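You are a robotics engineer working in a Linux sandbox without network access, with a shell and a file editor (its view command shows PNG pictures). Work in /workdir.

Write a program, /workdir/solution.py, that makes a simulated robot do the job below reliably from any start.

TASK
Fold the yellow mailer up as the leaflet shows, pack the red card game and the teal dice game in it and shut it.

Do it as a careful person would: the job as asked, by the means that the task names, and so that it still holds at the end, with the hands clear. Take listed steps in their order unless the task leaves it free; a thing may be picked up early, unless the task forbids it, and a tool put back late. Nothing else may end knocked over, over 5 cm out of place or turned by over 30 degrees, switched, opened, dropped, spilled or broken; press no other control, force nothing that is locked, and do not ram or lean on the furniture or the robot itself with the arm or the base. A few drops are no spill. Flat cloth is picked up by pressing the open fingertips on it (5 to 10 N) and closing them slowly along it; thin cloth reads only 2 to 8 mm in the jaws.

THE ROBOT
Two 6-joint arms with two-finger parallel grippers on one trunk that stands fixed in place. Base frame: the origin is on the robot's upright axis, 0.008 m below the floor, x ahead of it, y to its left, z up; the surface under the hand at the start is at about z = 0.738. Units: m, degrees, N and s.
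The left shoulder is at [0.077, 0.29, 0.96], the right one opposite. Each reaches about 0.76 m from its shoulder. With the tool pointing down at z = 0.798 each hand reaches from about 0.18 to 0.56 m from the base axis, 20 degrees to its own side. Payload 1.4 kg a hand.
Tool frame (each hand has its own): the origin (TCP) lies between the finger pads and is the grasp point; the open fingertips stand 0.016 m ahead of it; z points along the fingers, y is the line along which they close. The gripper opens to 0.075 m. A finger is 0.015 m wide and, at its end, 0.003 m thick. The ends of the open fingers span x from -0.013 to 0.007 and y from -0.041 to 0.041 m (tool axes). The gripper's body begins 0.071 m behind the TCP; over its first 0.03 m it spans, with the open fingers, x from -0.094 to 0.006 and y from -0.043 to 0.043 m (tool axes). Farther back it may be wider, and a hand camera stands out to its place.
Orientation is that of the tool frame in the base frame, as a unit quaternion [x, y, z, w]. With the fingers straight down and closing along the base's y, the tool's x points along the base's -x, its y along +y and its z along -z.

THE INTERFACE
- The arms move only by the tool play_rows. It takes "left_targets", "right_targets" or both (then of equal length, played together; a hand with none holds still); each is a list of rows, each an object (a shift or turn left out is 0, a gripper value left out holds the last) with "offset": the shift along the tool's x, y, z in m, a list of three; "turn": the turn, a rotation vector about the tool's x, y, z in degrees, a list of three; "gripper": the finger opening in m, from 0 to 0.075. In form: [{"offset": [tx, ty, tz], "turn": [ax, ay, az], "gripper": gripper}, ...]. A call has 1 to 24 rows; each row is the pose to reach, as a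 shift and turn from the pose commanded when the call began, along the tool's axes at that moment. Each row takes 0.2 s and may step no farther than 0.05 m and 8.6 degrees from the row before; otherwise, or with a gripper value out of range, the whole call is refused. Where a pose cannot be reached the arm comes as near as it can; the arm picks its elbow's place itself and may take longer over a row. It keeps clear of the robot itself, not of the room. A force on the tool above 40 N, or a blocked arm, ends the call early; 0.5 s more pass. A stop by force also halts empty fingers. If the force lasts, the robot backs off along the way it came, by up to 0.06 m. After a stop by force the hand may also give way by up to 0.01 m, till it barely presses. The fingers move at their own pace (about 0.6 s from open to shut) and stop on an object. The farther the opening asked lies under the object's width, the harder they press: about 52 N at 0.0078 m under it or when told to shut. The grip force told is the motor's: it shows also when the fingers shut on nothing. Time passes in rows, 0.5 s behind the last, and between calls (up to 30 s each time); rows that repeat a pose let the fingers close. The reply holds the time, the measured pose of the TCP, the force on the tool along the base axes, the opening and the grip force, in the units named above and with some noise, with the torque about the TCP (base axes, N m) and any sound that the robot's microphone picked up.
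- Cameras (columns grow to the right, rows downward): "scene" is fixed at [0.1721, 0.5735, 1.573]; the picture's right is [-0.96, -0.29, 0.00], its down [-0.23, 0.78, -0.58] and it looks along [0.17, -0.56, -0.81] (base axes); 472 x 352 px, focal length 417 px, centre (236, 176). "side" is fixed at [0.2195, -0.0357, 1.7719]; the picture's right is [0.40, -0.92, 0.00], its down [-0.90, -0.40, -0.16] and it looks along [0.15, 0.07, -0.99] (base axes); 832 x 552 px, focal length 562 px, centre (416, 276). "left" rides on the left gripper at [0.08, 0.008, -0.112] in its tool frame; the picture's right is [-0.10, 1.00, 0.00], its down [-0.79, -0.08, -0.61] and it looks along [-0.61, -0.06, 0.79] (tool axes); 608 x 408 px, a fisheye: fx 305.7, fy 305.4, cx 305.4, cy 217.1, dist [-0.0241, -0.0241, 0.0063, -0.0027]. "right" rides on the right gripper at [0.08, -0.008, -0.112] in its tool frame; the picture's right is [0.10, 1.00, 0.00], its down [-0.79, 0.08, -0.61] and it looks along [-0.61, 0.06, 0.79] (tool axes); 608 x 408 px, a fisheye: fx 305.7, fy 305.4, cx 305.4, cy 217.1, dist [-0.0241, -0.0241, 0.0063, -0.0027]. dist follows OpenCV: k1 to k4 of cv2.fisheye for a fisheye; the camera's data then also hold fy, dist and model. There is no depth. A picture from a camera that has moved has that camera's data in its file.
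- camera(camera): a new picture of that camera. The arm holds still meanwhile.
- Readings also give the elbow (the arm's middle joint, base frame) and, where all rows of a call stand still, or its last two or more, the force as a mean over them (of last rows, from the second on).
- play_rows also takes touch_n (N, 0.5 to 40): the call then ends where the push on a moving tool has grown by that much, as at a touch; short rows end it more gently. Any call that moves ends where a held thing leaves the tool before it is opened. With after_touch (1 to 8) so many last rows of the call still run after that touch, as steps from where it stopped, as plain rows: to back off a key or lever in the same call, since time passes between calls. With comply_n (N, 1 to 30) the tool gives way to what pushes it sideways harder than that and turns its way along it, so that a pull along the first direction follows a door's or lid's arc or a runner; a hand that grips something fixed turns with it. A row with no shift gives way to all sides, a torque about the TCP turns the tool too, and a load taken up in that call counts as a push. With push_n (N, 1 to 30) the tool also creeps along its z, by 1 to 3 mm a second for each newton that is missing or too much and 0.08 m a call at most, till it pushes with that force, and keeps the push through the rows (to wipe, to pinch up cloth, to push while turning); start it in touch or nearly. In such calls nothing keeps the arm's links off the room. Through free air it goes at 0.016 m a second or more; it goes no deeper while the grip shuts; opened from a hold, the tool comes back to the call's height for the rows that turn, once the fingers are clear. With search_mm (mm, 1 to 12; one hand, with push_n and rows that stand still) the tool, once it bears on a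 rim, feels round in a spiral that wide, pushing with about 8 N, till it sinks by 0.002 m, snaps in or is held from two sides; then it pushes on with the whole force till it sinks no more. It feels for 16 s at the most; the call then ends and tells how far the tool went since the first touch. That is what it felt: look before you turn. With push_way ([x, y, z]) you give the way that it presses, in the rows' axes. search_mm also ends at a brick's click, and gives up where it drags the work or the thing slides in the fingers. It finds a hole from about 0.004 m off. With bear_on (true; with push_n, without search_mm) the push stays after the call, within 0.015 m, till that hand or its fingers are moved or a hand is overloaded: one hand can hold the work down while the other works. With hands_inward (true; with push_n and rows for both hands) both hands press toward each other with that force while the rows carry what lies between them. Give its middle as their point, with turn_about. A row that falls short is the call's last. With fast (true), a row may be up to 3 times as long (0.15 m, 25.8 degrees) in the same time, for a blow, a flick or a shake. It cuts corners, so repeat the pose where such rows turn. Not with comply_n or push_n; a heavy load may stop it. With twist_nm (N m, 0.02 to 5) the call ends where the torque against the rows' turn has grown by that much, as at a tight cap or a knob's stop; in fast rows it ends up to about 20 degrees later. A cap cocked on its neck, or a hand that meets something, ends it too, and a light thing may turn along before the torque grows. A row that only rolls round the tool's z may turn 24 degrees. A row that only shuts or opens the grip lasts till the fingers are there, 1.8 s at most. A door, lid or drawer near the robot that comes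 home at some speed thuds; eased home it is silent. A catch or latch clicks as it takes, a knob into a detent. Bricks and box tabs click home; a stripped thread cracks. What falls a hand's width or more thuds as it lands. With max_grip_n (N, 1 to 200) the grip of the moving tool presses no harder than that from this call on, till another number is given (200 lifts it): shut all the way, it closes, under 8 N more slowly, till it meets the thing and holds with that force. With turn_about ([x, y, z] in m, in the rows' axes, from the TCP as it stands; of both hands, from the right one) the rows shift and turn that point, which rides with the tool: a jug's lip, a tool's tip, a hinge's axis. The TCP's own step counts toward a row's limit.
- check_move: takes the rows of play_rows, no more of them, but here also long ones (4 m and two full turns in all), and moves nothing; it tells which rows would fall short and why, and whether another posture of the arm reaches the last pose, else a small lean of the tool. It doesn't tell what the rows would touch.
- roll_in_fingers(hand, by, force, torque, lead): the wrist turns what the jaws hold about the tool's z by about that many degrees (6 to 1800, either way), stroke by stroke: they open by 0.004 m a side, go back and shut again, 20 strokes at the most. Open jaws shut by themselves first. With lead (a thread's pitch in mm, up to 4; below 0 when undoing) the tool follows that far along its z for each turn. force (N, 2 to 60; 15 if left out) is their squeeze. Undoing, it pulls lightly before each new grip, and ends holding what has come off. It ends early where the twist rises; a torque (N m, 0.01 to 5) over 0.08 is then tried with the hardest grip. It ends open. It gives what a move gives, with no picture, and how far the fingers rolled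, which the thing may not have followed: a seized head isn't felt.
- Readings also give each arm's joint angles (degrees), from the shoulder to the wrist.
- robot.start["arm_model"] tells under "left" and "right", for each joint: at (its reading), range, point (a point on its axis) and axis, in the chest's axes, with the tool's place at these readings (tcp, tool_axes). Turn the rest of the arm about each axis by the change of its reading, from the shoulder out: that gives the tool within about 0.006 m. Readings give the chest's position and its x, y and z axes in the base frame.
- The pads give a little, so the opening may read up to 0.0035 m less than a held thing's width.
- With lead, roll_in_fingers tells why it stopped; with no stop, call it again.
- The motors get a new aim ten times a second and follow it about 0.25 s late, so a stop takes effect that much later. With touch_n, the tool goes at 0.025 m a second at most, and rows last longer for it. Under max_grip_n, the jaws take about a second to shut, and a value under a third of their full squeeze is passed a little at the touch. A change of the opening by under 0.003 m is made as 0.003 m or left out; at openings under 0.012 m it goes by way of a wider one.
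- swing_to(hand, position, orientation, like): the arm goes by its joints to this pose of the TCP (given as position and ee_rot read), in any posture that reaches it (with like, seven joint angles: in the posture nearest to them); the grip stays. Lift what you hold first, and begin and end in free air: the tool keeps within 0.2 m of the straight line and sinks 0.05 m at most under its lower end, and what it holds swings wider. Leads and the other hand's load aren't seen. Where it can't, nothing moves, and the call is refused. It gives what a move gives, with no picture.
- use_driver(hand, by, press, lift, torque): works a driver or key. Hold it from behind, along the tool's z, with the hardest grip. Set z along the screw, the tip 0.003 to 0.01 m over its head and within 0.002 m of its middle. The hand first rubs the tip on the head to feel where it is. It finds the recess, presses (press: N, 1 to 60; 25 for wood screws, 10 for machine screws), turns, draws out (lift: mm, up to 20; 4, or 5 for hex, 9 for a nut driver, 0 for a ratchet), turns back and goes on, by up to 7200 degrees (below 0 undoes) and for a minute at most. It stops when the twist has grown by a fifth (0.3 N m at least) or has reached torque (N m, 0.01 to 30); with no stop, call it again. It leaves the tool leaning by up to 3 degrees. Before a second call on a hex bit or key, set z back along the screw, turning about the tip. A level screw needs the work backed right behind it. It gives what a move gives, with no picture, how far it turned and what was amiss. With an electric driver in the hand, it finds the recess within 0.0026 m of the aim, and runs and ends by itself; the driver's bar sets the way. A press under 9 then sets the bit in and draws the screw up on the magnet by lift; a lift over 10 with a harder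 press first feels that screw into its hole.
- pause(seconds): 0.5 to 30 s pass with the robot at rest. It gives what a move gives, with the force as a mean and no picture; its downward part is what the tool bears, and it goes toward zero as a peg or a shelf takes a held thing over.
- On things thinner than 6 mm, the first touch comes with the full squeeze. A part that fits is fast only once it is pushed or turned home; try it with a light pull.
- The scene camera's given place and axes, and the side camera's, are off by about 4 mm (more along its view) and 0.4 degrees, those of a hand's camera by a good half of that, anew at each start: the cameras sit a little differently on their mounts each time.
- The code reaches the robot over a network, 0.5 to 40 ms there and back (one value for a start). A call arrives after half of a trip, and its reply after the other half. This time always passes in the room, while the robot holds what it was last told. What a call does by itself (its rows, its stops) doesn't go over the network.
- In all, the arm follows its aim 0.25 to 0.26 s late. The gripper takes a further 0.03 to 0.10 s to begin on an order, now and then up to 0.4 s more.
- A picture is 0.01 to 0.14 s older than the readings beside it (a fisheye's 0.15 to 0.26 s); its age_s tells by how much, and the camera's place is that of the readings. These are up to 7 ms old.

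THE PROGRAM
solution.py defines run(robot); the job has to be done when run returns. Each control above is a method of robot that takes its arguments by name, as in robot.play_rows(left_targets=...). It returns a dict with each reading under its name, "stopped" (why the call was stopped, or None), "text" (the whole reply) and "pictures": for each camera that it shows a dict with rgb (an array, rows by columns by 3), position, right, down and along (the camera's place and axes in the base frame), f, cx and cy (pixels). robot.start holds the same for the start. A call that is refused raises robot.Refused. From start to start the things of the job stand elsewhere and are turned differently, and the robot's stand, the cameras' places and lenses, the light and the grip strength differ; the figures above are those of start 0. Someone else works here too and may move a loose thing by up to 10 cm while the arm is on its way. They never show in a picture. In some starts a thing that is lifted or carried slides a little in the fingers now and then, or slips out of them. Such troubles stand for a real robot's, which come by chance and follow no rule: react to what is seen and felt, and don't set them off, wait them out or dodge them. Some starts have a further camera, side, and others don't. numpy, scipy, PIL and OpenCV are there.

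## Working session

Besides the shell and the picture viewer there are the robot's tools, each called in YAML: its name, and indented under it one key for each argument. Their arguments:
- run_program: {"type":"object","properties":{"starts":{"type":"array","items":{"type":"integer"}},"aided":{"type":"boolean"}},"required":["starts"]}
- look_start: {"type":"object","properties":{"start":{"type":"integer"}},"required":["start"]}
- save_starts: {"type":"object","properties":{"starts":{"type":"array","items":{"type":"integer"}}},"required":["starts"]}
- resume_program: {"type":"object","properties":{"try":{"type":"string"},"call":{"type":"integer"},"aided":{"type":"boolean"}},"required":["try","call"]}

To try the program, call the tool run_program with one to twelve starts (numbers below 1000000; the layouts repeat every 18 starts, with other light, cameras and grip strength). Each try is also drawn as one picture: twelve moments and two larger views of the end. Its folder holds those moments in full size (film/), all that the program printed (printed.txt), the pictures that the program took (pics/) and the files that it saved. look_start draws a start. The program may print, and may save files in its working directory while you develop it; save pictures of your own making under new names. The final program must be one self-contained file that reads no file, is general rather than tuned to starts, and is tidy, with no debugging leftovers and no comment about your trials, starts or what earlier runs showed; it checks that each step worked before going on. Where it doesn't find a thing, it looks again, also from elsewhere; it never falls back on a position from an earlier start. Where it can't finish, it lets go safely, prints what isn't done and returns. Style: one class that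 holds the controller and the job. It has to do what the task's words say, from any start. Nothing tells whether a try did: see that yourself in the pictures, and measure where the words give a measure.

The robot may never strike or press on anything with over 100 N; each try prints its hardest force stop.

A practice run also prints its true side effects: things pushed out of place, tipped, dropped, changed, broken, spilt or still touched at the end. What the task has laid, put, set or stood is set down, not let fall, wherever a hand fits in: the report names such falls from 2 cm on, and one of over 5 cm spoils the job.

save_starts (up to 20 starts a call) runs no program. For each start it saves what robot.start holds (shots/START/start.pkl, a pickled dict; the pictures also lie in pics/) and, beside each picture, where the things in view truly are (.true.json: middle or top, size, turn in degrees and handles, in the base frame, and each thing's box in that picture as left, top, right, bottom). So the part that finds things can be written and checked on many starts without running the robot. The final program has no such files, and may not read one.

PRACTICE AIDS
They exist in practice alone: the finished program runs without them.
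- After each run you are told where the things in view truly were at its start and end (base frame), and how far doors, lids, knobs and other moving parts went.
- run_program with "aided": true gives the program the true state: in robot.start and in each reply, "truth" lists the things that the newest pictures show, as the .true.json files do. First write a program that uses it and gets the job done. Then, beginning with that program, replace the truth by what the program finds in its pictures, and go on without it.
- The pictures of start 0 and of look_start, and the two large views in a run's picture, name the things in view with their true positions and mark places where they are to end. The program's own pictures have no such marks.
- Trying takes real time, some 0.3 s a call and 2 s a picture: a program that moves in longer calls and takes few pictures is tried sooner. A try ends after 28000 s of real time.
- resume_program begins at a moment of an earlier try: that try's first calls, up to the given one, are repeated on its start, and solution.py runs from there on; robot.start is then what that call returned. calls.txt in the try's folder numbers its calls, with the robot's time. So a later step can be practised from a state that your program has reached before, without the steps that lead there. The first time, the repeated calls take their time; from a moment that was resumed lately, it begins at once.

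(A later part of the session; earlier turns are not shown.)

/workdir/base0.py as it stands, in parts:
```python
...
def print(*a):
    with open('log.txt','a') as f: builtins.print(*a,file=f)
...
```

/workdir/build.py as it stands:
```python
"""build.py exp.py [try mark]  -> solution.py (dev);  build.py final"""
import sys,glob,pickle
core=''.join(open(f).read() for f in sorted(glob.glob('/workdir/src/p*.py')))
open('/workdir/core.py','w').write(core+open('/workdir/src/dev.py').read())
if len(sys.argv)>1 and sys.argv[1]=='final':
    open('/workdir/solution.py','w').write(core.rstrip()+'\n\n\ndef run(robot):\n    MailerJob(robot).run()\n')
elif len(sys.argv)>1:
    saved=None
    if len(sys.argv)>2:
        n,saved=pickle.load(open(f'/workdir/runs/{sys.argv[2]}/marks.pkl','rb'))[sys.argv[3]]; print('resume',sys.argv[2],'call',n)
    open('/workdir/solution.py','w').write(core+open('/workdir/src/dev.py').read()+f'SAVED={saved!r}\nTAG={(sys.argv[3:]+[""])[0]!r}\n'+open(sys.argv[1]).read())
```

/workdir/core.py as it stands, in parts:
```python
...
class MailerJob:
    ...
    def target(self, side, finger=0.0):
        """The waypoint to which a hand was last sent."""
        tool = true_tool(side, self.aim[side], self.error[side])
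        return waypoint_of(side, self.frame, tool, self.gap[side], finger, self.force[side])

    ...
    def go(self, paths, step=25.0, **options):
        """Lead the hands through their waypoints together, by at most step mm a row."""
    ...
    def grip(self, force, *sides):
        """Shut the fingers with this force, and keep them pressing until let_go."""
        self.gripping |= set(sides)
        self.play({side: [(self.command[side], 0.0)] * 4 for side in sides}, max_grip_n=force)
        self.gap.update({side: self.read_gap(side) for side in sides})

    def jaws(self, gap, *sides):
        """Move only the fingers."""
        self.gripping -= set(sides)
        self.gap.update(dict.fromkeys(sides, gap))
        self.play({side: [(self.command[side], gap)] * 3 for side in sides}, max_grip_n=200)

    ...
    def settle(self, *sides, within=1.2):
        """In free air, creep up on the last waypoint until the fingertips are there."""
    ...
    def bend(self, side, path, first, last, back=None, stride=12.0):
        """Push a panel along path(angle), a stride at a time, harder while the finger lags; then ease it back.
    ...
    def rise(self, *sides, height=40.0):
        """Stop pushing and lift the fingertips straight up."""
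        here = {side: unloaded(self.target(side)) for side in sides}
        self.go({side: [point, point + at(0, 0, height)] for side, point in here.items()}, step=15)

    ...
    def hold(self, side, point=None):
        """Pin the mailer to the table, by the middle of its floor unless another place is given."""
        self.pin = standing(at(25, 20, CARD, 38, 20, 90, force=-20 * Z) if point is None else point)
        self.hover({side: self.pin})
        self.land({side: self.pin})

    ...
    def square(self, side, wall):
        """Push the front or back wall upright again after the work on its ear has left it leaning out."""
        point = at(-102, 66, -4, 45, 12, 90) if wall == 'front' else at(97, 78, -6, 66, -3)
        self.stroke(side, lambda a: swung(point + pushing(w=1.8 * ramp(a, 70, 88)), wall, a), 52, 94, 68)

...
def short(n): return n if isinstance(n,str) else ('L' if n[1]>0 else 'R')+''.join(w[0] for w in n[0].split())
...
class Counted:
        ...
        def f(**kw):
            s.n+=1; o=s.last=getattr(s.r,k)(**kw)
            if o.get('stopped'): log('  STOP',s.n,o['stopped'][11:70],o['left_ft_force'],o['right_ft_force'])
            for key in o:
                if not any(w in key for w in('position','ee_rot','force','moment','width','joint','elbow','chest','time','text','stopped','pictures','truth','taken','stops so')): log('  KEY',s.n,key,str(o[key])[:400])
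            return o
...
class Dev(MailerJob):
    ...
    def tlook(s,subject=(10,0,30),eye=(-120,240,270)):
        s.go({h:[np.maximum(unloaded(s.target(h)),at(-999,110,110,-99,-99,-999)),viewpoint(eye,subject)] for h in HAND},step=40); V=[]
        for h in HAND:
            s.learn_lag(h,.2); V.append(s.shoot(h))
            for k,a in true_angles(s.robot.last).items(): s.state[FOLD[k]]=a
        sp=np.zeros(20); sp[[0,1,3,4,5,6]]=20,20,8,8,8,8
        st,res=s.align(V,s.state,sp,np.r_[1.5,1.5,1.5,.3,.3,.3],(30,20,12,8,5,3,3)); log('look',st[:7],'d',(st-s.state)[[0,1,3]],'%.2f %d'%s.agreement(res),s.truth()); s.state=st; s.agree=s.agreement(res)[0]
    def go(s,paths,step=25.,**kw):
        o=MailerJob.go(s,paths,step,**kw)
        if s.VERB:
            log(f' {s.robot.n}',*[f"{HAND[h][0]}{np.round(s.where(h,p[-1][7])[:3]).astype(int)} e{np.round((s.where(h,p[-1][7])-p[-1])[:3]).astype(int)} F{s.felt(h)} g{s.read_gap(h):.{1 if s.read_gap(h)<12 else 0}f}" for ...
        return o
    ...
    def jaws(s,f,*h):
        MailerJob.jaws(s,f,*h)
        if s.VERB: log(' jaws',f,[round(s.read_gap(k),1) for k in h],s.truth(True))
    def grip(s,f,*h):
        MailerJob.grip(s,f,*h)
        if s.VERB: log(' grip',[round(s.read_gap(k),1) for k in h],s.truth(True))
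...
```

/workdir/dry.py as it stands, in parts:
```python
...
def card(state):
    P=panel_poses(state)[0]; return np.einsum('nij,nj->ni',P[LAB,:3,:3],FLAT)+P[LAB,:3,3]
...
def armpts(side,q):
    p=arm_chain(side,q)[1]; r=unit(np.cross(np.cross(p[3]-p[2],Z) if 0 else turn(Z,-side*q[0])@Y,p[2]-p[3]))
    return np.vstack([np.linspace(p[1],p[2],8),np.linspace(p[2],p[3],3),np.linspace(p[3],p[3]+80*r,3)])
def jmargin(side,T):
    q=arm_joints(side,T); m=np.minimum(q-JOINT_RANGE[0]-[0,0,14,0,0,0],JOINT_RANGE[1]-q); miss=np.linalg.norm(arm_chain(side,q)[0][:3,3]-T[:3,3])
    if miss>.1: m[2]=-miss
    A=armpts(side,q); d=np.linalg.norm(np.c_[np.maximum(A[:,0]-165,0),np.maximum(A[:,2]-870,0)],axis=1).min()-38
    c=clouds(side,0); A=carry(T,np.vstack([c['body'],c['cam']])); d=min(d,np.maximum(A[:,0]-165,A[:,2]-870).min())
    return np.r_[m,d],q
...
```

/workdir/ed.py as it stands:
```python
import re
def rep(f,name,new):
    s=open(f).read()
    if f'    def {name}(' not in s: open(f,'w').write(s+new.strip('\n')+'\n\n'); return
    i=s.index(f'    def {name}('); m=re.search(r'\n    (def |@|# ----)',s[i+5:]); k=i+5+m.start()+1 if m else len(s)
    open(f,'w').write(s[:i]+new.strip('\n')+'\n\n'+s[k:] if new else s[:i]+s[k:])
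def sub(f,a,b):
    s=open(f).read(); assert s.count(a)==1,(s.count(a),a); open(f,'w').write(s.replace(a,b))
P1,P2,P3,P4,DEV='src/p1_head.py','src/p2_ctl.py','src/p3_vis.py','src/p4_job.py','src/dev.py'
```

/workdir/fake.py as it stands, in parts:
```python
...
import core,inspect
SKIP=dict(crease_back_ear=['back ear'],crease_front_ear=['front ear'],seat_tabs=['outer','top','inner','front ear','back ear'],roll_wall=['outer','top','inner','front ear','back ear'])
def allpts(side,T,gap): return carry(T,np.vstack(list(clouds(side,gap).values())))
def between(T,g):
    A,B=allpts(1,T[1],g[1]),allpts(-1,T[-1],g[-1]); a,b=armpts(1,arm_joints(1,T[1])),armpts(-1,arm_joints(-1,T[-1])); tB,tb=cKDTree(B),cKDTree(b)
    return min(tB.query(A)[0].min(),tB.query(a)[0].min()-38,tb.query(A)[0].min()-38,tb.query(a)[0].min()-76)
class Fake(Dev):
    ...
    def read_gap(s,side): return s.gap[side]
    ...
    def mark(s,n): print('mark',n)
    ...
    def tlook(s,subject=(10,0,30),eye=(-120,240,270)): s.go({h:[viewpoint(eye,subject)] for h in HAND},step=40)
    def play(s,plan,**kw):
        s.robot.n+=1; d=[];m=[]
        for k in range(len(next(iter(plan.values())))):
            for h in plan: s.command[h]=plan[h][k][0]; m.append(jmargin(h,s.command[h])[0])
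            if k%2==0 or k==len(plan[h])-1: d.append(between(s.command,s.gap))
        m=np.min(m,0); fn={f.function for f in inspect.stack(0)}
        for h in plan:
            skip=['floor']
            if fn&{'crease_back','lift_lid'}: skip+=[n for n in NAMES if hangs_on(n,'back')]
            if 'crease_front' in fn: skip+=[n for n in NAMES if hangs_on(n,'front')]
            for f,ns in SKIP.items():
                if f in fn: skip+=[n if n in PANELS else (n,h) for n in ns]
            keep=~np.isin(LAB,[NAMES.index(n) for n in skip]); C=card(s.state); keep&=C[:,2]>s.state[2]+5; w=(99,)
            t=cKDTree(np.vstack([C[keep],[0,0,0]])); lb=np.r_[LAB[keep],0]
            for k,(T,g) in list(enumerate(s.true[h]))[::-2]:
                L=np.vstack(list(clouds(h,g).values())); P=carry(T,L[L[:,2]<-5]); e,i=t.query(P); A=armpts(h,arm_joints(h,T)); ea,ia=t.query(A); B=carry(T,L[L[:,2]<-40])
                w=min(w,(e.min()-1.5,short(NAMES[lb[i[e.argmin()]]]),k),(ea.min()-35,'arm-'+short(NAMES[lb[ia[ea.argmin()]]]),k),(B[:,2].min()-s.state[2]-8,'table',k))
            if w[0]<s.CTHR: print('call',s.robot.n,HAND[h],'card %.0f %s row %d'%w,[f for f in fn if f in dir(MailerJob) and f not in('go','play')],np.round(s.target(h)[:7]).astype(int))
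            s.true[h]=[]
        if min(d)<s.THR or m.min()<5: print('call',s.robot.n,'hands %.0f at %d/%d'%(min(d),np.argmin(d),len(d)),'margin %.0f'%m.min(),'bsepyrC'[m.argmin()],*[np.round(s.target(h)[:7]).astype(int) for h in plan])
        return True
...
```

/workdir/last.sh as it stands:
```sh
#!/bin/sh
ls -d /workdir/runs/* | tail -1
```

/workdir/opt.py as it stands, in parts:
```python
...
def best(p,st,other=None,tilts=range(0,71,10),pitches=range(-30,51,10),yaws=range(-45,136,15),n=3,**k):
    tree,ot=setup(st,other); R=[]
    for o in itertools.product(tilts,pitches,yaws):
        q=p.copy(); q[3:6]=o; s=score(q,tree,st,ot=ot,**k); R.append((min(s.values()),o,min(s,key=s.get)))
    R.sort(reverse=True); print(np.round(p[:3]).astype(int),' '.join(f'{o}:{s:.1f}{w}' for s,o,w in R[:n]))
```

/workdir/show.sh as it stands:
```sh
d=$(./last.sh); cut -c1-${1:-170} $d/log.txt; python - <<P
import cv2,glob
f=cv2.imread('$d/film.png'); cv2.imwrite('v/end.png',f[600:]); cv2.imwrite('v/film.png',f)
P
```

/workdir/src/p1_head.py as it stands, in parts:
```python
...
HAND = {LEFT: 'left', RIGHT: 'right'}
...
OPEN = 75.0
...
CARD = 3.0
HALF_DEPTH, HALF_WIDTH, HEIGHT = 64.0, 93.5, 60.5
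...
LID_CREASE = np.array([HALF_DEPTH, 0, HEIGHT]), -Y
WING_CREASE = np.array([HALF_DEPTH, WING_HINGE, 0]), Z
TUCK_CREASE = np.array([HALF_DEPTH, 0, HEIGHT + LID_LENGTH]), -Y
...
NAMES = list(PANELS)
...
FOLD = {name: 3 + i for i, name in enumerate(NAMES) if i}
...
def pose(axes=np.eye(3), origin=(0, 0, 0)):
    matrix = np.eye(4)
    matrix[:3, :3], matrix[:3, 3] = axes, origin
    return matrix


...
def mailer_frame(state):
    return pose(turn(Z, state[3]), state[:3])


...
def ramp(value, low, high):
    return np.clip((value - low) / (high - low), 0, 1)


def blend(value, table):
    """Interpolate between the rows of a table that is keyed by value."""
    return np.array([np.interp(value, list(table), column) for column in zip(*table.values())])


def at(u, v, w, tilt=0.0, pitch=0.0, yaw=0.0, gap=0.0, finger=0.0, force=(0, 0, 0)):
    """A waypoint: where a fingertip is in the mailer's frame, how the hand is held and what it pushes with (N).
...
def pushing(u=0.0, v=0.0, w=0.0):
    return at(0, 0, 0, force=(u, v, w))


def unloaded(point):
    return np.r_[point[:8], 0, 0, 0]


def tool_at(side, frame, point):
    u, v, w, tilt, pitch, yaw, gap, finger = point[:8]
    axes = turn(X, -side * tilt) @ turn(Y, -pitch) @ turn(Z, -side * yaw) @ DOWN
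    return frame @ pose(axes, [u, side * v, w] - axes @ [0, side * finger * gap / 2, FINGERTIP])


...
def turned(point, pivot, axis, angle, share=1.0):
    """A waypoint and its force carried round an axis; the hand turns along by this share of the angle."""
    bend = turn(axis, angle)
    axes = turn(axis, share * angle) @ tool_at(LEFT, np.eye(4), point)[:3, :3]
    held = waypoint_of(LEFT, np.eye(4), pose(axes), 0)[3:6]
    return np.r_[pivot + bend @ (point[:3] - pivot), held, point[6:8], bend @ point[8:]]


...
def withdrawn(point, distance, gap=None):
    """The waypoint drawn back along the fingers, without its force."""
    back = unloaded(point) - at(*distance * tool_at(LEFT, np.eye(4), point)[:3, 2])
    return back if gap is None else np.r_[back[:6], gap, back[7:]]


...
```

```bash
cd /workdir && cat > t.py <<'E'
from ed import *
rep(P4,'twist','''
    def twist(self, side, grasp, crease, course):
        """Pinch a flap of the lid, take flap and lid through a course of angles, and let go."""
        poses = [turned(turned(grasp, *crease, flap), *LID_CREASE, lid) for flap, lid in course]
        entry = np.r_[turned(grasp, *LID_CREASE, self.state[FOLD['lid']])[:3], poses[0][3:]]
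        self.go({side: [withdrawn(entry, 110, 70), withdrawn(entry, 60, 70)]})
        self.go({side: [withdrawn(entry, 0, 70), withdrawn(poses[0], 0, 40)]}, step=12)
        self.grip(40, side)
        if self.read_gap(side) < 1.2:
            raise RuntimeError('a flap of the lid was missed')
        self.go({side: poses[:-2]})
        self.go({side: poses[-2:]})
        self.jaws(36, side)
        self.go({side: [withdrawn(poses[-1], 70, 36)]}, step=15)
''')
rep(P4,'crease_wing','''
    def crease_wing(self, side):
        """Turn a wing in, then squeeze it almost flat against the lid, so that it springs back to square."""
        def against(a):
            point = turned(at(67, 120, 137, 65, 0, 90, force=-3 * ramp(a, 55, 110) * X), *WING_CREASE, a, 0)
            gap = np.interp(a, (85, 120), (74, 66)) - point[0]
            return turned(np.r_[point[:6], max(gap, 24), -1, 0, point[9:]], *LID_CREASE, -10)

        self.twist(side, at(64, 96, 133, 60, 0, 90, CARD), WING_CREASE, [(a, -7) for a in (*range(0, 121, 20), 95, 72)])
        self.go({side: [withdrawn(against(25), 40), against(25)]}, step=12)
        self.bend(side, against, 25, 150, stride=16)
        self.jaws(9, side)
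        self.jaws(OPEN, side)
        self.go({side: [withdrawn(turned(at(72, 55, 137, 65, 0, 90, OPEN, 1), *LID_CREASE, -12), d) for d in (0, 110)]})
''')
rep(P4,'crease_tuck','''
    def crease_tuck(self, side):
        self.twist(side, at(64, 25, 203, 55, 0, 90, CARD), TUCK_CREASE,
                   [(10, 0), (35, -8), (60, -18), (85, -28), (105, -38), (128, -48), (100, -36), (76, -24)])
''')
rep(P4,'shut_lid','''
    def shut_lid(self, side):
        """One finger brings the lid down; the other one bends the tuck in behind the front wall."""
        def on_lid(lid, press=0.0):
            point = turned(at(HALF_DEPTH + 2, 0, TUCK_CREASE[0][2] - 26, force=-press * X), *LID_CREASE, lid, 0)
            return point + at(0, 0, 0, *blend(lid, {0: (40, 8), 40: (30, 0), 58: (22, -5), 75: (22, 5)}), 90, OPEN, 1)

        def astride(a):
            lid, tuck = 58 + max(a - 120, 0), min(a, 120)
            near = at(HALF_DEPTH + 2, 0, TUCK_CREASE[0][2] + 32, force=-4.5 * ramp(a, rest - 5, 120) * X)
            near, far = turned(turned(near, *TUCK_CREASE, tuck), *LID_CREASE, lid), on_lid(lid, 3.5)
            du, _, dw = (far - near)[:3]
            return at(*near[:3], 22, np.degrees(np.arctan2(dw, du)), 90, np.hypot(du, dw), -1, (near + far)[8:])

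        rest, start = self.state[FOLD['tuck']], self.state[FOLD['lid']]
        ridge = at(-15, 88, 71, 72, 8, 0, 20, -1)
        self.go({-side: [ridge + at(0, 45, 30), ridge + at(0, 20, 0)]})
        self.settle(-side)
        self.go({-side: [ridge, ridge + at(0, 0, -7), ridge + at(0, 0, -7, force=-12 * Z)]}, step=6)
        behind = on_lid(start) + at(22, 0, 0)
        self.go({side: [behind + at(-40, 120, 50), behind + at(0, 110, 45), behind + at(0, 30, 20), behind]})
        self.bend(side, lambda a: on_lid(a, 2.5 * ramp(a, start, 30)), start, 58, stride=25)
        self.go({side: [astride(rest - 20)]}, step=8)
        self.bend(side, astride, rest - 20, 136, stride=8)
        self.go({side: [on_lid(76, 5)]}, step=8)
        self.bend(side, lambda a: on_lid(a, 7), 76, 90, stride=12)
        self.go({side: [on_lid(90, 18)]})
        self.rise(*HAND)
''')
sub('fake.py',"seat_tabs=[","crease_wing=['wing'],crease_tuck=['tuck'],seat_tabs=[")
sub('fake.py',"{'crease_back','lift_lid'}","{'crease_back','lift_lid','shut_lid'}")
E
python t.py; cat > e13.py <<'E'
def guess(j,**k):
    for n in NAMES:
        if short(n) in k: j.state[FOLD[n]]=k[short(n)]
def V(j,f,*a): j.VERB=True; f(*a); j.VERB=False
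def experiment(j):
    k=['tray','wings','tuck'].index(j.tag); LK=dict(subject=(50,0,100),eye=(-130,240,290))
    if k<1:
        for W,c in((-1,'R'),(1,'L')):
            j.hold(-W,at(5,20,CARD,38,20,90,force=-15*Z)); V(j,j.crease_wing,W); guess(j,lid=-15,**{c+'w':88}); j.rise(-W,height=80); j.tlook(**LK); assert j.state[FOLD['wing',W]]>70
        j.mark('wings')
    if k<2:
        j.hold(1,at(5,20,CARD,38,20,90,force=-15*Z)); V(j,j.crease_tuck,-1); guess(j,tuck=65,lid=-22); j.rise(1,height=80); j.tlook(**LK); j.mark('tuck'); assert j.state[FOLD['tuck']]>45
    V(j,j.shut_lid,-1); guess(j,lid=90,tuck=90); j.tlook()
E
python build.py && python fake.py e13.py 055_start3 tray
```

```text
call 370 left card -0 front row 3 ['land', 'hold'] [ 5 20 14 38 20 90  0]
call 371 left card -0 front row 0 ['land', 'hold'] [ 5 20  7 38 20 90  0]
call 389 left card -0 front row 0 ['rise'] [ 5 20 87 38 20 90  0]
call 393 right card -0 front row 3 ['land', 'hold'] [ 5 20 14 38 20 90  0]
call 394 right card -0 front row 0 ['land', 'hold'] [ 5 20  7 38 20 90  0]
call 395 hands 157 at 0/6 margin 4 p [121 140 155  60   1  94  70]
call 398 hands 18 at 17/18 margin 19 p [ 61  75 134 -36  43 -43   3]
call 402 hands 129 at 0/10 margin 4 p [ 76 118 136  65  -4  81  24]
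call 405 left card 5 lid row 2 ['crease_wing', 'bend'] [ 62  80 139  65  -4  81  45]
call 406 left card 3 lid row 1 ['crease_wing', 'bend'] [ 62  64 139  65  -4  81  36]
call 407 left card 1 lid row 3 ['crease_wing', 'bend'] [ 67  52 138  65  -4  81  25]
call 408 left card -0 lid row 0 ['crease_wing', 'bend'] [ 68  51 138  65  -4  81  24]
call 411 left card 0 lid row 1 ['crease_wing'] [128 142 166  64   2  99  75]
call 411 hands 93 at 0/4 margin 4 p [128 142 166  64   2  99  75]
call 412 right card -0 front row 0 ['rise'] [ 5 20 87 38 20 90  0]
mark wings
call 416 left card -0 front row 3 ['land', 'hold'] [ 5 20 14 38 20 90  0]
call 417 left card -0 front row 0 ['land', 'hold'] [ 5 20  7 38 20 90  0]
call 421 right card -1 lid row 13 ['crease_tuck', 'twist'] [141  25 147  83  34 168   3]
call 421 hands 76 at 8/9 margin 4 p [141  25 147  83  34 168   3]
call 422 right card -1 Rw row 0 ['crease_tuck', 'twist'] [102  25 186  67  27 136   3]
call 424 right card 5 Rw row 0 ['crease_tuck', 'twist'] [ 70  82 210  67  27 136  36]
call 425 left card -0 front row 0 ['rise'] [ 5 20 87 38 20 90  0]
mark tuck
```

```bash
cd /workdir && sed -i 's/at(64, 25, 203, 55/at(64, -12, 203, 55/' src/p4_job.py && sed -i 's/at(5,20,CARD,38,20,90/at(15,20,CARD,42,12,90/g' e13.py && python build.py && python fake.py e13.py 055_start3 tray | grep -v "lid row"; python build.py e13.py 055_start3 tray
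```

```text
call 371 left card 7 Li row 0 ['hold', 'land'] [15 20  7 42 12 90  0]
call 389 left card 7 Li row 0 ['rise'] [15 20 87 42 12 90  0]
call 391 right card 1 Rw row 9 ['hold', 'hover'] [15 20 90 42 12 90  0]
call 392 right card -0 Rw row 1 ['hold', 'land'] [15 20 42 42 12 90  0]
call 393 right card 1 Rw row 1 ['hold', 'land'] [15 20 14 42 12 90  0]
call 394 right card 5 Rw row 0 ['hold', 'land'] [15 20  7 42 12 90  0]
call 395 hands 182 at 0/6 margin 4 p [121 140 155  60   1  94  70]
call 402 hands 141 at 0/10 margin 4 p [ 76 118 136  65  -4  81  24]
call 411 hands 103 at 0/4 margin 4 p [128 142 166  64   2  99  75]
call 412 right card -0 Rw row 6 ['rise'] [15 20 87 42 12 90  0]
mark wings
call 414 left card 1 Lw row 9 ['hold', 'hover'] [15 20 90 42 12 90  0]
call 415 left card -0 Lw row 1 ['hold', 'land'] [15 20 42 42 12 90  0]
call 416 left card 1 Lw row 1 ['hold', 'land'] [15 20 14 42 12 90  0]
call 417 left card 5 arm-Lw row 0 ['hold', 'land'] [15 20  7 42 12 90  0]
call 425 left card 2 Lw row 6 ['rise'] [15 20 87 42 12 90  0]
mark tuck
resume 055_start3 call 367
```

```bash
cd /workdir && cat > t.py <<'E'
from opt import *
st=mk(400,0,0,front=89,back=89,lid=-5,be=90,fe=90,o=90,t=82,i=98,w=90)
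oth=at(61,75,134,-36,43,-43,3)
for p in (at(0,20,7),at(-15,20,7),at(-15,0,7),at(-10,30,29),at(-25,30,29)):
    best(p,st,oth,tilts=range(20,71,10),pitches=range(-10,41,10),yaws=range(0,121,30),n=4)
E
python t.py
```

```text
[ 0 20  7] (40, 10, 90):0.2arm (40, 30, 60):0.0card (40, 30, 90):-0.0card (20, 20, 0):-0.0card
[-15  20   7] (40, 10, 90):0.2card (30, 10, 60):0.2card (40, 20, 90):0.1card (40, 20, 120):0.1card
[-15   0   7] (50, 10, 90):0.3card (40, 0, 120):0.2card (30, 20, 0):0.2card (50, 20, 90):0.1card
[-10  30  29] (50, 10, 90):0.3card (40, 30, 60):0.2other (50, 20, 90):0.1card (40, 10, 60):0.1card
[-25  30  29] (50, 0, 90):0.3card (50, 10, 90):0.3card (20, 40, 90):0.2other (30, 40, 90):0.2card
```

```bash
cd /workdir && cat >> opt.py <<'E'
def gaps(p,st,others=(),skip=('floor',),places=((385,-35),(385,35),(420,-35),(420,35))):
    keep=~np.isin(LAB,[NAMES.index(n) for n in skip]); tree=cKDTree(card(st)[keep]); lb=LAB[keep]
    T=tool_at(1,mailer_frame(st),p); P=allpts(1,T,p[6]); d,i=tree.query(P); o=f'{np.round(p[:7]).astype(int)} hand {d.min()-1.5:.0f}{short(NAMES[lb[i[d.argmin()]]])}'
    m=[];a=[]
    for x,y in places:
        sh=np.r_[x-st[0],y-st[1],0]; mm,q=jmargin(1,pose(origin=sh)@T); m.append(mm.min()); a.append(tree.query(armpts(1,q)-sh)[0].min()-35)
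    print(o,f'arm {min(a):.0f} joint {min(m):.0f} low {P[:,2].min()-st[2]:.0f} other',[int(between({1:T,-1:tool_at(-1,mailer_frame(st),q)},{1:p[6],-1:q[6]})) for q in others])
E
cat > t.py <<'E'
from opt import *
st=mk(400,0,0,front=89,back=89,lid=-5,be=90,fe=90,o=90,t=82,i=98,w=90)
oth=[at(61,75,134,-36,43,-43,3),at(141,-12,147,83,34,168,3)]
S=['floor']+[(n,1) for n in('outer','top','inner','front ear','back ear')]
for pt in(20,35,50,65): gaps(at(-30,90,35,0,pt,0,9),st,oth,S)
for tl in(20,35,50): gaps(at(-64,45,40,tl,0,90,3),st,oth,['floor','front'])
for p in (at(-15,20,7,38,10,90),at(0,20,7,38,18,90),at(-10,30,29,40,25,90),at(-25,30,29,45,15,90),at(-15,88,64,72,8,0,20,-1)): gaps(p,st,oth)
E
python t.py
```

```text
[-30  90  35   0  20   0   9] hand 1Lw arm 34 joint 46 low 33 other [-18, 18]
[-30  90  35   0  35   0   9] hand 7front arm 77 joint 23 low 32 other [-16, 41]
[-30  90  35   0  50   0   9] hand -1front arm 111 joint 11 low 30 other [13, 63]
[-30  90  35   0  65   0   9] hand 1front arm 109 joint 5 low -3 other [23, 87]
[-64  45  40  20   0  90   3] hand 25Li arm 48 joint 52 low 38 other [-30, 10]
[-64  45  40  35   0  90   3] hand 15Li arm 41 joint 43 low 37 other [-10, 38]
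[-64  45  40  50   0  90   3] hand 5Li arm 41 joint 35 low 35 other [10, 56]
[-15  20   7  38  10  90   0] hand 4front arm 17 joint 44 low 3 other [4, 4]
[ 0 20  7 38 18 90  0] hand -0front arm 28 joint 40 low 3 other [2, 3]
[-10  30  29  40  25  90   0] hand 6front arm 63 joint 31 low 24 other [0, 23]
[-25  30  29  45  15  90   0] hand 4front arm 46 joint 32 low 24 other [4, 29]
[-15  88  64  72   8   0  20] hand -1Lo arm 141 joint 17 low 36 other [107, 104]
```

```bash
cd /workdir && cat > t.py <<'E'
from ed import *
rep(P4,'twist','''
    def twist(self, grasp, crease, courses):
        """Pinch flaps of the lid, take each through a course of (flap, lid) angles, and let go."""
        poses = {side: [turned(turned(grasp, *crease, flap), *LID_CREASE, lid) for flap, lid in course]
                 for side, course in courses.items()}
        place = turned(grasp, *LID_CREASE, self.state[FOLD['lid']])[:3]
        self.go({side: [withdrawn(np.r_[place, path[0][3:]], out, 70) for out in (110, 60)] for side, path in poses.items()})
        self.go({side: [withdrawn(np.r_[place, path[0][3:]], 0, 70), withdrawn(path[0], 0, 36)]
                 for side, path in poses.items()}, step=12)
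        self.grip(40, *poses)
        if min(map(self.read_gap, poses)) < 1.2:
            raise RuntimeError('a flap of the lid was missed')
        self.go(poses)
        self.jaws(36, *poses)
        self.go({side: [withdrawn(path[-1], 70, 36)] for side, path in poses.items()}, step=15)
''')
rep(P4,'crease_wing','''
    def crease_wings(self):
        """Turn both wings in, then squeeze them almost flat against the lid, so that they spring back to square."""
        def against(a):
            point = turned(at(67, 120, 137, 65, 0, 90, force=-3.5 * ramp(a, 55, 110) * X), *WING_CREASE, a, 0)
            gap = np.interp(a, (85, 120), (74, 67)) - point[0]
            return turned(np.r_[point[:6], max(gap, 26), -1, 0, point[9:]], *LID_CREASE, -13)

        course = (20, 20), (50, 35), (85, 40), (120, 40), (78, 78), (40, 120), (68, 68)
        self.twist(at(64, 96, 133, 60, 0, 90, CARD), WING_CREASE,
                   {side: [(a, -11) for a in (0, *angles)] for side, angles in zip(HAND, zip(*course))})
        self.go(dict.fromkeys(HAND, [withdrawn(against(25), 45) - at(30, 0, 0), withdrawn(against(25), 30), against(25)]))
        self.go(dict.fromkeys(HAND, [against(a) for a in range(40, 151, 10)]), step=7)
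        self.jaws(9, *HAND)
        self.jaws(OPEN, *HAND)
        free = turned(at(72, 55, 137, 65, 0, 90, OPEN, 1), *LID_CREASE, -13)
        self.go(dict.fromkeys(HAND, [free, withdrawn(free, 110)]), step=15)
''')
rep(P4,'crease_tuck','''
    def hold_rim(self, side):
        """Pin the tray by the top of a side wall: the lower finger feels for the wall, the upper one presses."""
        rim = at(-15, 88, 71, 72, 8, 0, 20, -1)
        self.go({side: [rim + at(0, 55, 30), rim + at(0, 20, 0)]})
        self.settle(side)
        self.go({side: [rim, rim + at(0, 0, -7), rim + at(0, 0, -7, force=-12 * Z)]}, step=6)

    def crease_tuck(self, side):
        self.hold_rim(-side)
        self.twist(at(64, -12, 203, 55, 0, 90, CARD), TUCK_CREASE,
                   {side: [(10, 0), (35, -8), (60, -18), (85, -28), (105, -38), (128, -48), (100, -36), (76, -22)]})
        self.rise(-side, height=25)
''')
sub(P4,'''        ridge = at(-15, 88, 71, 72, 8, 0, 20, -1)
        self.go({-side: [ridge + at(0, 45, 30), ridge + at(0, 20, 0)]})
        self.settle(-side)
        self.go({-side: [ridge, ridge + at(0, 0, -7), ridge + at(0, 0, -7, force=-12 * Z)]}, step=6)
''','''        self.hold_rim(-side)
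''')
sub('fake.py',"crease_wing=","crease_wings=")
s=open('e13.py').read(); i=s.index("        for W,c"); k=s.index("    V(j,j.shut")
open('e13.py','w').write(s[:i]+'''        V(j,j.crease_wings); guess(j,lid=-15,Rw=88,Lw=88); j.tlook(**LK); j.mark('wings'); assert min(j.state[FOLD['wing',W]] for W in HAND)>70
    if k<2:
        V(j,j.crease_tuck,-1); guess(j,tuck=65,lid=-22); j.tlook(**LK); j.mark('tuck'); assert j.state[FOLD['tuck']]>45
'''+s[k:])
E
python t.py; python build.py && python fake.py e13.py 055_start3 tray | grep -v "lid row"; python build.py e13.py 055_start3 tray
```

```text
call 368 hands 128 at 0/6 margin 4 p [121 144 152  59   1  93  70] [102 148 155  60  -5  80  70]
call 369 hands 182 at 3/6 margin 4 p [ 78  96 132  60  -5  80  36] [ 78  96 132  60  -5  80  36]
call 371 hands 17 at 28/38 margin 9 p [ 65  87 134  27  44  31   3] [ 65  87 134  27  44  31   3]
call 374 hands 162 at 0/10 margin 4 p [107 110 132  65  -2  87  26] [ 81 118 135  66  -5  78  26]
call 375 hands 82 at 14/15 margin 4 p [ 73  51 137  66  -5  78  26] [ 73  51 137  66  -5  78  26]
call 378 hands 97 at 0/6 margin 4 p [128 142 165  64   2  99  75] [ 63 155 187  66  -5  78  75]
mark wings
mark tuck
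resume 055_start3 call 367
```

```bash
cd /workdir && sed -i 's/course = (20, 20), (50, 35), (85, 40), (120, 40), (78, 78), (40, 120), (68, 68)/course = (20, 20), (50, 30), (85, 30), (120, 30), (72, 72), (40, 95), (36, 120), (68, 68)/' src/p4_job.py; python build.py e13.py 055_start3 tray
```

```text
resume 055_start3 call 367
```

resume_program:
  try: "055_start3"
  call: 367
  aided: true

```text
start 3: the program ran to its end; ended at 599 s after 18 calls; force stops 0; side effects: none; picture: runs/056_start3/film.png
truly, at the start (base frame, m): yellow mailer middle [0.369, -0.066, 0.733], turned -104.0 degrees; red card game middle [0.392, 0.307, 0.743], turned 127.0 degrees; yellow mailer inside top [0.372, -0.067, 0.735], turned -104.0 degrees; teal dice game middle [0.482, -0.372, 0.744], turned -94.0 degrees; yellow mailer left front ear middle [0.307, 0.071, 0.733], turned to -0.0 degrees (shut 90.0, open 0.0); yellow mailer right outer wall middle [0.339, -0.186, 0.733], turned to 0.0 degrees (shut 90.0, open 0.0); yellow mailer right wall top middle [0.332, -0.218, 0.733], turned to 0.0 degrees (shut 90.0, open 0.0); yellow mailer left outer wall middle [0.398, 0.053, 0.733], turned to 0.0 degrees (shut 90.0, open 0.0); yellow mailer right back ear middle [0.43, -0.203, 0.733], turned to 0.0 degrees (shut 90.0, open 0.0); yellow mailer left wall top middle [0.405, 0.085, 0.733], turned to 0.0 degrees (shut 90.0, open 0.0); yellow mailer right inner wall middle [0.324, -0.249, 0.733], turned to 0.0 degrees (shut 90.0, open 0.0); yellow mailer left inner wall middle [0.413, 0.117, 0.733], turned to 0.0 degrees (shut 90.0, open 0.0); yellow mailer right front ear middle [0.251, -0.159, 0.733], turned to -0.0 degrees (shut 90.0, open 0.0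); yellow mailer front wall middle [0.278, -0.044, 0.733], turned to 0.0 degrees (shut 90.0, open 0.0); yellow mailer back wall middle [0.46, -0.088, 0.733], turned to -0.0 degrees (shut 90.0, open 0.0); yellow mailer left back ear middle [0.486, 0.027, 0.733], turned to 0.0 degrees (shut 90.0, open 0.0)
truly, at the end (base frame, m): yellow mailer middle [0.338, -0.073, 0.733], turned -83.0 degrees; red card game middle [0.392, 0.307, 0.743], turned 127.0 degrees; yellow mailer inside top [0.342, -0.073, 0.735], turned -83.0 degrees; teal dice game middle [0.482, -0.372, 0.744], turned -94.0 degrees; yellow mailer left lid wing middle [0.394, 0.028, 0.859], turned to 58.3 degrees (shut 90.0, open 0.0); yellow mailer right lid wing middle [0.416, -0.158, 0.859], turned to 57.9 degrees (shut 90.0, open 0.0); yellow mailer tuck flap middle [0.451, -0.06, 0.934], turned to 0.9 degrees (shut 90.0, open 0.0); yellow mailer lid middle [0.422, -0.063, 0.851], turned to -20.4 degrees (shut 90.0, open 0.0); yellow mailer right wall top middle [0.348, -0.163, 0.793], turned to 81.5 degrees (shut 90.0, open 0.0); yellow mailer left wall top middle [0.328, 0.017, 0.793], turned to 81.5 degrees (shut 90.0, open 0.0); yellow mailer right inner wall middle [0.348, -0.159, 0.764], turned to 97.7 degrees (shut 90.0, open 0.0); yellow mailer right front ear middle [0.313, -0.167, 0.762], turned to 89.6 degrees (shut 90.0, open 0.0); yellow mailer right outer wall middle [0.349, -0.166, 0.763], turned to 89.6 degrees (shut 90.0, open 0.0); yellow mailer front wall middle [0.274, -0.08, 0.763], turned to 89.4 degrees (shut 90.0, open 0.0); yellow mailer left back ear middle [0.363, 0.021, 0.761], turned to 89.6 degrees (shut 90.0, open 0.0); yellow mailer left outer wall middle [0.327,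 0.02, 0.763], turned to 89.6 degrees (shut 90.0, open 0.0)
truly, parts that move: yellow mailer left front ear turns from 90 (shut) to 0 (open) degrees: -0 at the start, -18.6 to 170.4 on the way, 89.6 at the end; yellow mailer right outer wall turns from 90 (shut) to 0 (open) degrees: 0 at the start, 0 to 89.8 on the way, 89.6 at the end; yellow mailer right wall top turns from 90 (shut) to 0 (open) degrees: 0 at the start, 0 to 98.1 on the way, 81.5 at the end; yellow mailer left outer wall turns from 90 (shut) to 0 (open) degrees: 0 at the start, 0 to 90.4 on the way, 89.6 at the end; yellow mailer right back ear turns from 90 (shut) to 0 (open) degrees: 0 at the start, 0 to 0 on the way, 0 at the end; yellow mailer left wall top turns from 90 (shut) to 0 (open) degrees: 0 at the start, -1.4 to 98.2 on the way, 81.5 at the end; yellow mailer right inner wall turns from 90 (shut) to 0 (open) degrees: 0 at the start, 0 to 104.9 on the way, 97.7 at the end; yellow mailer left inner wall turns from 90 (shut) to 0 (open) degrees: 0 at the start, 0 to 106.1 on the way, 97.7 at the end
```

```bash
cd /workdir && ./show.sh 230 | sed 's/ e\[[^]]*\]//g'
```

```text
 368 l[122 142 152] F[-0.1 0.3 0.2] g72 r[103 148 152] F[0.1 0.1 0.3] g71 back=89 lid=-27 Lo=90 Lt=82 Li=98 Lbe=90 Ro=90 Rt=82 Ri=98 Rw=8 M[398 -32 733] -11
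 369 l[78 96 128] F[0.2 0.2 0.5] g36 r[79 97 130] F[0.2 -0.3 -0.1] g36 back=90 lid=-26 M[390 -30 733] -10
 grip [2.2, 2.2] lid=-13 Lw=-1 Rw=2 M[394 -31 733] -10
 374 l[71 86 138] F[-1.6 0.6 0.8] g2.2 r[68 88 139] F[0.9 -1.1 -1.7] g2.2 lid=-11 Lfe=90 Lw=67 Rw=69 M[407 -34 734] -10
 jaws 36 [36.0, 36.0] lid=-21 Lw=59 Rw=60 M[407 -34 733] -10
 376 l[17 109 179] F[-0. 0.3 0.3] g36 r[19 109 181] F[-0.5 0.5 0.3] g36 M[405 -34 733] -9
 377 l[93 109 134] F[0.4 -0.1 0. ] g27 r[69 118 141] F[0.2 -0.7 -0.6] g27 back=91
 379 l[59 43 144] F[-0.6 0.2 -0.2] g26 r[65 45 147] F[-0.2 -0.7 -0.6] g25 lid=-22 Rw=59 M[362 -77 733] 0
 jaws 9 [7.9, 8.6] lid=-19 tuck=4 Lw=58 Rw=58 M[371 -66 733] -5
 jaws 75.0 [74.9, 74.9] tuck=1 M[349 -73 733] 2
 382 l[164 140 176] F[0.8 -0.3 -0.3] g75 r[99 155 177] F[-0.1 0.1 0.4] g75 front=89 lid=-20 M[338 -73 733] 7
look [349.6 -74.1 732.4 6.1 100.4 100.3 -29.6] d [-49.3 -39.6 17.6] 0.44 170 front=89 lid=-20 tuck=1 Lo=90 Lt=82 Lbe=90 Lw=58 Ro=90 Rt=82 Ri=98 Rfe=90 Rw=58 M[338 -73 733] 7
== MARK wings 385
EXC AssertionError() ['experiment:1098']
END t 598.8 calls 385 front=89 lid=-20 tuck=1 Lo=90 Lt=82 Lbe=90 Lw=58 Ro=90 Rt=82 Ri=98 Rfe=90 Rw=58 M[338 -73 733] 7
```

```bash
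cd /workdir
cat > t.py <<'E'
from ed import *
rep(P4,'twist','''
    def pinch(self, side, grasp, lid):
        """Take a flap of the lid between the pads, and bring the lid to this angle. grasp is for an upright lid."""
        held = turned(grasp, *LID_CREASE, lid)
        entry = np.r_[turned(grasp, *LID_CREASE, self.state[FOLD['lid']])[:3], held[3:]]
        self.go({side: [withdrawn(entry, 110, 70), withdrawn(entry, 60, 70)]})
        self.go({side: [withdrawn(entry, 0, 70)]}, step=12)
        self.grip(45, side)
        if self.read_gap(side) < 1.2:
            raise RuntimeError('a flap of the lid was missed')
        self.go({side: [held]}, step=10)
        self.state[FOLD['lid']] = lid

    def let_go(self, side, gap=40.0, distance=70.0):
        self.jaws(gap, side)
        self.go({side: [withdrawn(self.target(side), distance)]}, step=15)
''')
rep(P4,'crease_wings','''
    def crease_wing(self, side):
        """Turn a wing in, then squeeze it almost flat against the lid, so that it springs back to square."""
        def against(a):
            point = turned(at(67, 120, 137, 68, 0, 90, force=-3.5 * ramp(a, 55, 110) * X), *WING_CREASE, a, 0)
            gap = np.interp(a, (95, 130), (78, 69)) - point[0]
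            return turned(np.r_[point[:6], max(gap, 26), -1, 0, point[9:]], *LID_CREASE, -4)

        tuck, wing = at(64, 48, 203, 65, 0, 90, CARD, force=-2 * Z), at(64, 96, 133, 60, 0, 90, CARD)
        rest = self.state[FOLD['wing', side]]
        self.pinch(-side, tuck + at(0, 0, 0, pitch=2, yaw=4), -4)
        if rest < 45:
            self.pinch(side, turned(wing, *WING_CREASE, rest), -4)
            self.go({side: [turned(turned(wing, *WING_CREASE, a), *LID_CREASE, -4) for a in (45, 70, 95, 120, 95, 68)]})
            self.let_go(side)
        self.go({side: [withdrawn(against(25), 45) - at(30, 0, 0), withdrawn(against(25), 30), against(25)]})
        wipe = [against(a) for a in range(40, 151, 10)]
        self.go({side: wipe, -side: [self.target(-side) + pushing(v=point[9]) for point in wipe]}, step=7)
        self.jaws(10, side)
        self.jaws(OPEN, side)
        free = turned(at(72, 55, 137, 68, 0, 90, OPEN, 1), *LID_CREASE, -4)
        self.go({side: [free, withdrawn(free, 110)]}, step=15)
        self.go({-side: [unloaded(turned(tuck, *LID_CREASE, -15, 0.6))]}, step=10)
        self.let_go(-side)
''')
rep(P4,'crease_tuck','''
    def crease_tuck(self, side):
        """Turn the tuck flap forward while the lid leans back under it."""
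        tuck = at(64, -12, 203, 55, 0, 90, CARD)
        self.hold_rim(-side)
        self.pinch(side, tuck, 0)
        self.go({side: [turned(turned(tuck, *TUCK_CREASE, a), *LID_CREASE, lid)
                        for a, lid in ((30, -6), (60, -18), (85, -28), (105, -38), (128, -48), (100, -36), (76, -22))]})
        self.let_go(side)
        self.rise(-side, height=25)
''')
sub('fake.py',"crease_wings=['wing']","crease_wing=['wing','tuck']")
sub('e13.py',"        V(j,j.crease_wings); guess(j,lid=-15,Rw=88,Lw=88); j.tlook(**LK); j.mark('wings'); assert min(j.state[FOLD['wing',W]] for W in HAND)>70","""        for W,c in((-1,'R'),(1,'L')):
            V(j,j.crease_wing,W); guess(j,lid=-18,**{c+'w':88}); j.tlook(**LK); assert j.state[FOLD['wing',W]]>70 and j.agree>.55
        j.mark('wings')""")
sub(DEV,"sp[[0,1,3,4,5,6]]=20,20,8,8,8,8","sp[[0,1,3,6]]=20,20,8,8; sp[[4,5]]=8*(s.state[FOLD['outer',1]]<80)")
E
python t.py; python build.py && python fake.py e13.py 055_start3 tray | grep -v "lid row"; python build.py e13.py 055_start3 tray
```

```text
call 368 hands 108 at 0/6 margin 4 p [112 107 214  65   1  91  70]
call 376 hands 7 at 16/27 margin 32 e [ 56  87 134  30  50  36   3]
call 384 hands 198 at 0/3 margin 4 p [ 82  56 199  65  -5  78   3]
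call 385 hands 211 at 0/2 margin 4 p [ 82  56 199  65  -5  78  40]
call 386 hands 223 at 0/3 margin 4 p [115 111 229  65   2  96  40]
call 392 hands 172 at 0/6 margin 4 p [ 71 148 163  60  -2  86  70]
call 396 hands 15 at 16/27 margin 31 y [ 56  87 134  30  50  36   3]
call 399 hands 158 at 0/10 margin 4 p [ 70 118 137  68  -1  86  27]
call 403 hands 114 at 0/6 margin 4 p [ 43 157 178  68  -1  89  75]
mark wings
mark tuck
resume 055_start3 call 367
```

```bash
cd /workdir && sed -i 's/(45, 70, 95, 120, 95, 68)/(45, 70, 90, 108, 85, 62)/; s/against(25)/against(20)/g; s/range(40, 151, 10)/range(30, 151, 10)/; s/ramp(a, 55, 110)/ramp(a, 48, 105)/; s/if rest < 45:/if rest < 42:/' src/p4_job.py; python build.py && python fake.py e13.py 055_start3 tray | grep  "hands [0-9-]\{1,2\} "; python build.py e13.py 055_start3 tray
```

```text
resume 055_start3 call 367
```

resume_program:
  try: "055_start3"
  call: 367
  aided: true

```text
start 3: the program ran to its end; ended at 722 s after 85 calls; force stops 1, the hardest at 41 N; side effects: mailer lid is still touched; mailer flap is still touched; picture: runs/057_start3/film.png
truly, at the start (base frame, m): yellow mailer middle [0.369, -0.066, 0.733], turned -104.0 degrees; red card game middle [0.392, 0.307, 0.743], turned 127.0 degrees; yellow mailer inside top [0.372, -0.067, 0.735], turned -104.0 degrees; teal dice game middle [0.482, -0.372, 0.744], turned -94.0 degrees; yellow mailer left front ear middle [0.307, 0.071, 0.733], turned to -0.0 degrees (shut 90.0, open 0.0); yellow mailer right outer wall middle [0.339, -0.186, 0.733], turned to 0.0 degrees (shut 90.0, open 0.0); yellow mailer right wall top middle [0.332, -0.218, 0.733], turned to 0.0 degrees (shut 90.0, open 0.0); yellow mailer left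 outer wall middle [0.398, 0.053, 0.733], turned to 0.0 degrees (shut 90.0, open 0.0); yellow mailer right back ear middle [0.43, -0.203, 0.733], turned to 0.0 degrees (shut 90.0, open 0.0); yellow mailer left wall top middle [0.405, 0.085, 0.733], turned to 0.0 degrees (shut 90.0, open 0.0); yellow mailer right inner wall middle [0.324, -0.249, 0.733], turned to 0.0 degrees (shut 90.0, open 0.0); yellow mailer left inner wall middle [0.413, 0.117, 0.733], turned to 0.0 degrees (shut 90.0, open 0.0); yellow mailer right front ear middle [0.251, -0.159, 0.733], turned to -0.0 degrees (shut 90.0, open 0.0); yellow mailer front wall middle [0.278, -0.044, 0.733], turned to 0.0 degrees (shut 90.0, open 0.0); yellow mailer back wall middle [0.46, -0.088, 0.733], turned to -0.0 degrees (shut 90.0, open 0.0); yellow mailer left back ear middle [0.486, 0.027, 0.733], turned to 0.0 degrees (shut 90.0, open 0.0)
truly, at the end (base frame, m): yellow mailer middle [0.37, -0.018, 0.733], turned -103.0 degrees; red card game middle [0.392, 0.307, 0.743], turned 127.0 degrees; yellow mailer inside top [0.374, -0.019, 0.735], turned -103.0 degrees; teal dice game middle [0.482, -0.372, 0.744], turned -94.0 degrees; yellow mailer left wall top middle [0.391, 0.07, 0.793], turned to 81.6 degrees (shut 90.0, open 0.0); yellow mailer tuck flap middle [0.32, -0.006, 0.87], turned to 61.6 degrees (shut 90.0, open 0.0); yellow mailer left outer wall middle [0.391, 0.073, 0.763], turned to 89.6 degrees (shut 90.0, open 0.0); yellow mailer left inner wall middle [0.39, 0.066, 0.764], turned to 97.6 degrees (shut 90.0, open 0.0); yellow mailer left lid wing middle [0.391, 0.062, 0.821], turned to 90.4 degrees (shut 90.0, open 0.0); yellow mailer lid middle [0.388, -0.022, 0.835], turned to 46.2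 degrees (shut 90.0, open 0.0); yellow mailer right lid wing middle [0.353, -0.098, 0.821], turned to 89.2 degrees (shut 90.0, open 0.0); yellow mailer front wall middle [0.307, -0.003, 0.763], turned to 89.5 degrees (shut 90.0, open 0.0); yellow mailer right wall top middle [0.349, -0.105, 0.793], turned to 81.6 degrees (shut 90.0, open 0.0); yellow mailer right front ear middle [0.314, -0.097, 0.762], turned to 89.6 degrees (shut 90.0, open 0.0); yellow mailer right inner wall middle [0.35, -0.102, 0.764], turned to 97.7 degrees (shut 90.0, open 0.0); yellow mailer right outer wall middle [0.348, -0.109, 0.763], turned to 89.6 degrees (shut 90.0, open 0.0)
truly, parts that move: yellow mailer left front ear turns from 90 (shut) to 0 (open) degrees: -0 at the start, -0 to -0 on the way, -0 at the end; yellow mailer right outer wall turns from 90 (shut) to 0 (open) degrees: 0 at the start, 0 to 89.6 on the way, 89.6 at the end; yellow mailer right wall top turns from 90 (shut) to 0 (open) degrees: 0 at the start, 0 to 81.6 on the way, 81.6 at the end; yellow mailer left outer wall turns from 90 (shut) to 0 (open) degrees: 0 at the start, 0 to 90.4 on the way, 89.6 at the end; yellow mailer right back ear turns from 90 (shut) to 0 (open) degrees: 0 at the start, 0 to 0 on the way, 0 at the end; yellow mailer left wall top turns from 90 (shut) to 0 (open) degrees: 0 at the start, 0 to 81.6 on the way, 81.6 at the end; yellow mailer right inner wall turns from 90 (shut) to 0 (open) degrees: 0 at the start, 0 to 97.7 on the way, 97.7 at the end; yellow mailer left inner wall turns from 90 (shut) to 0 (open) degrees: 0 at the start, 0 to 97.8 on the way, 97.6 at the end
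```

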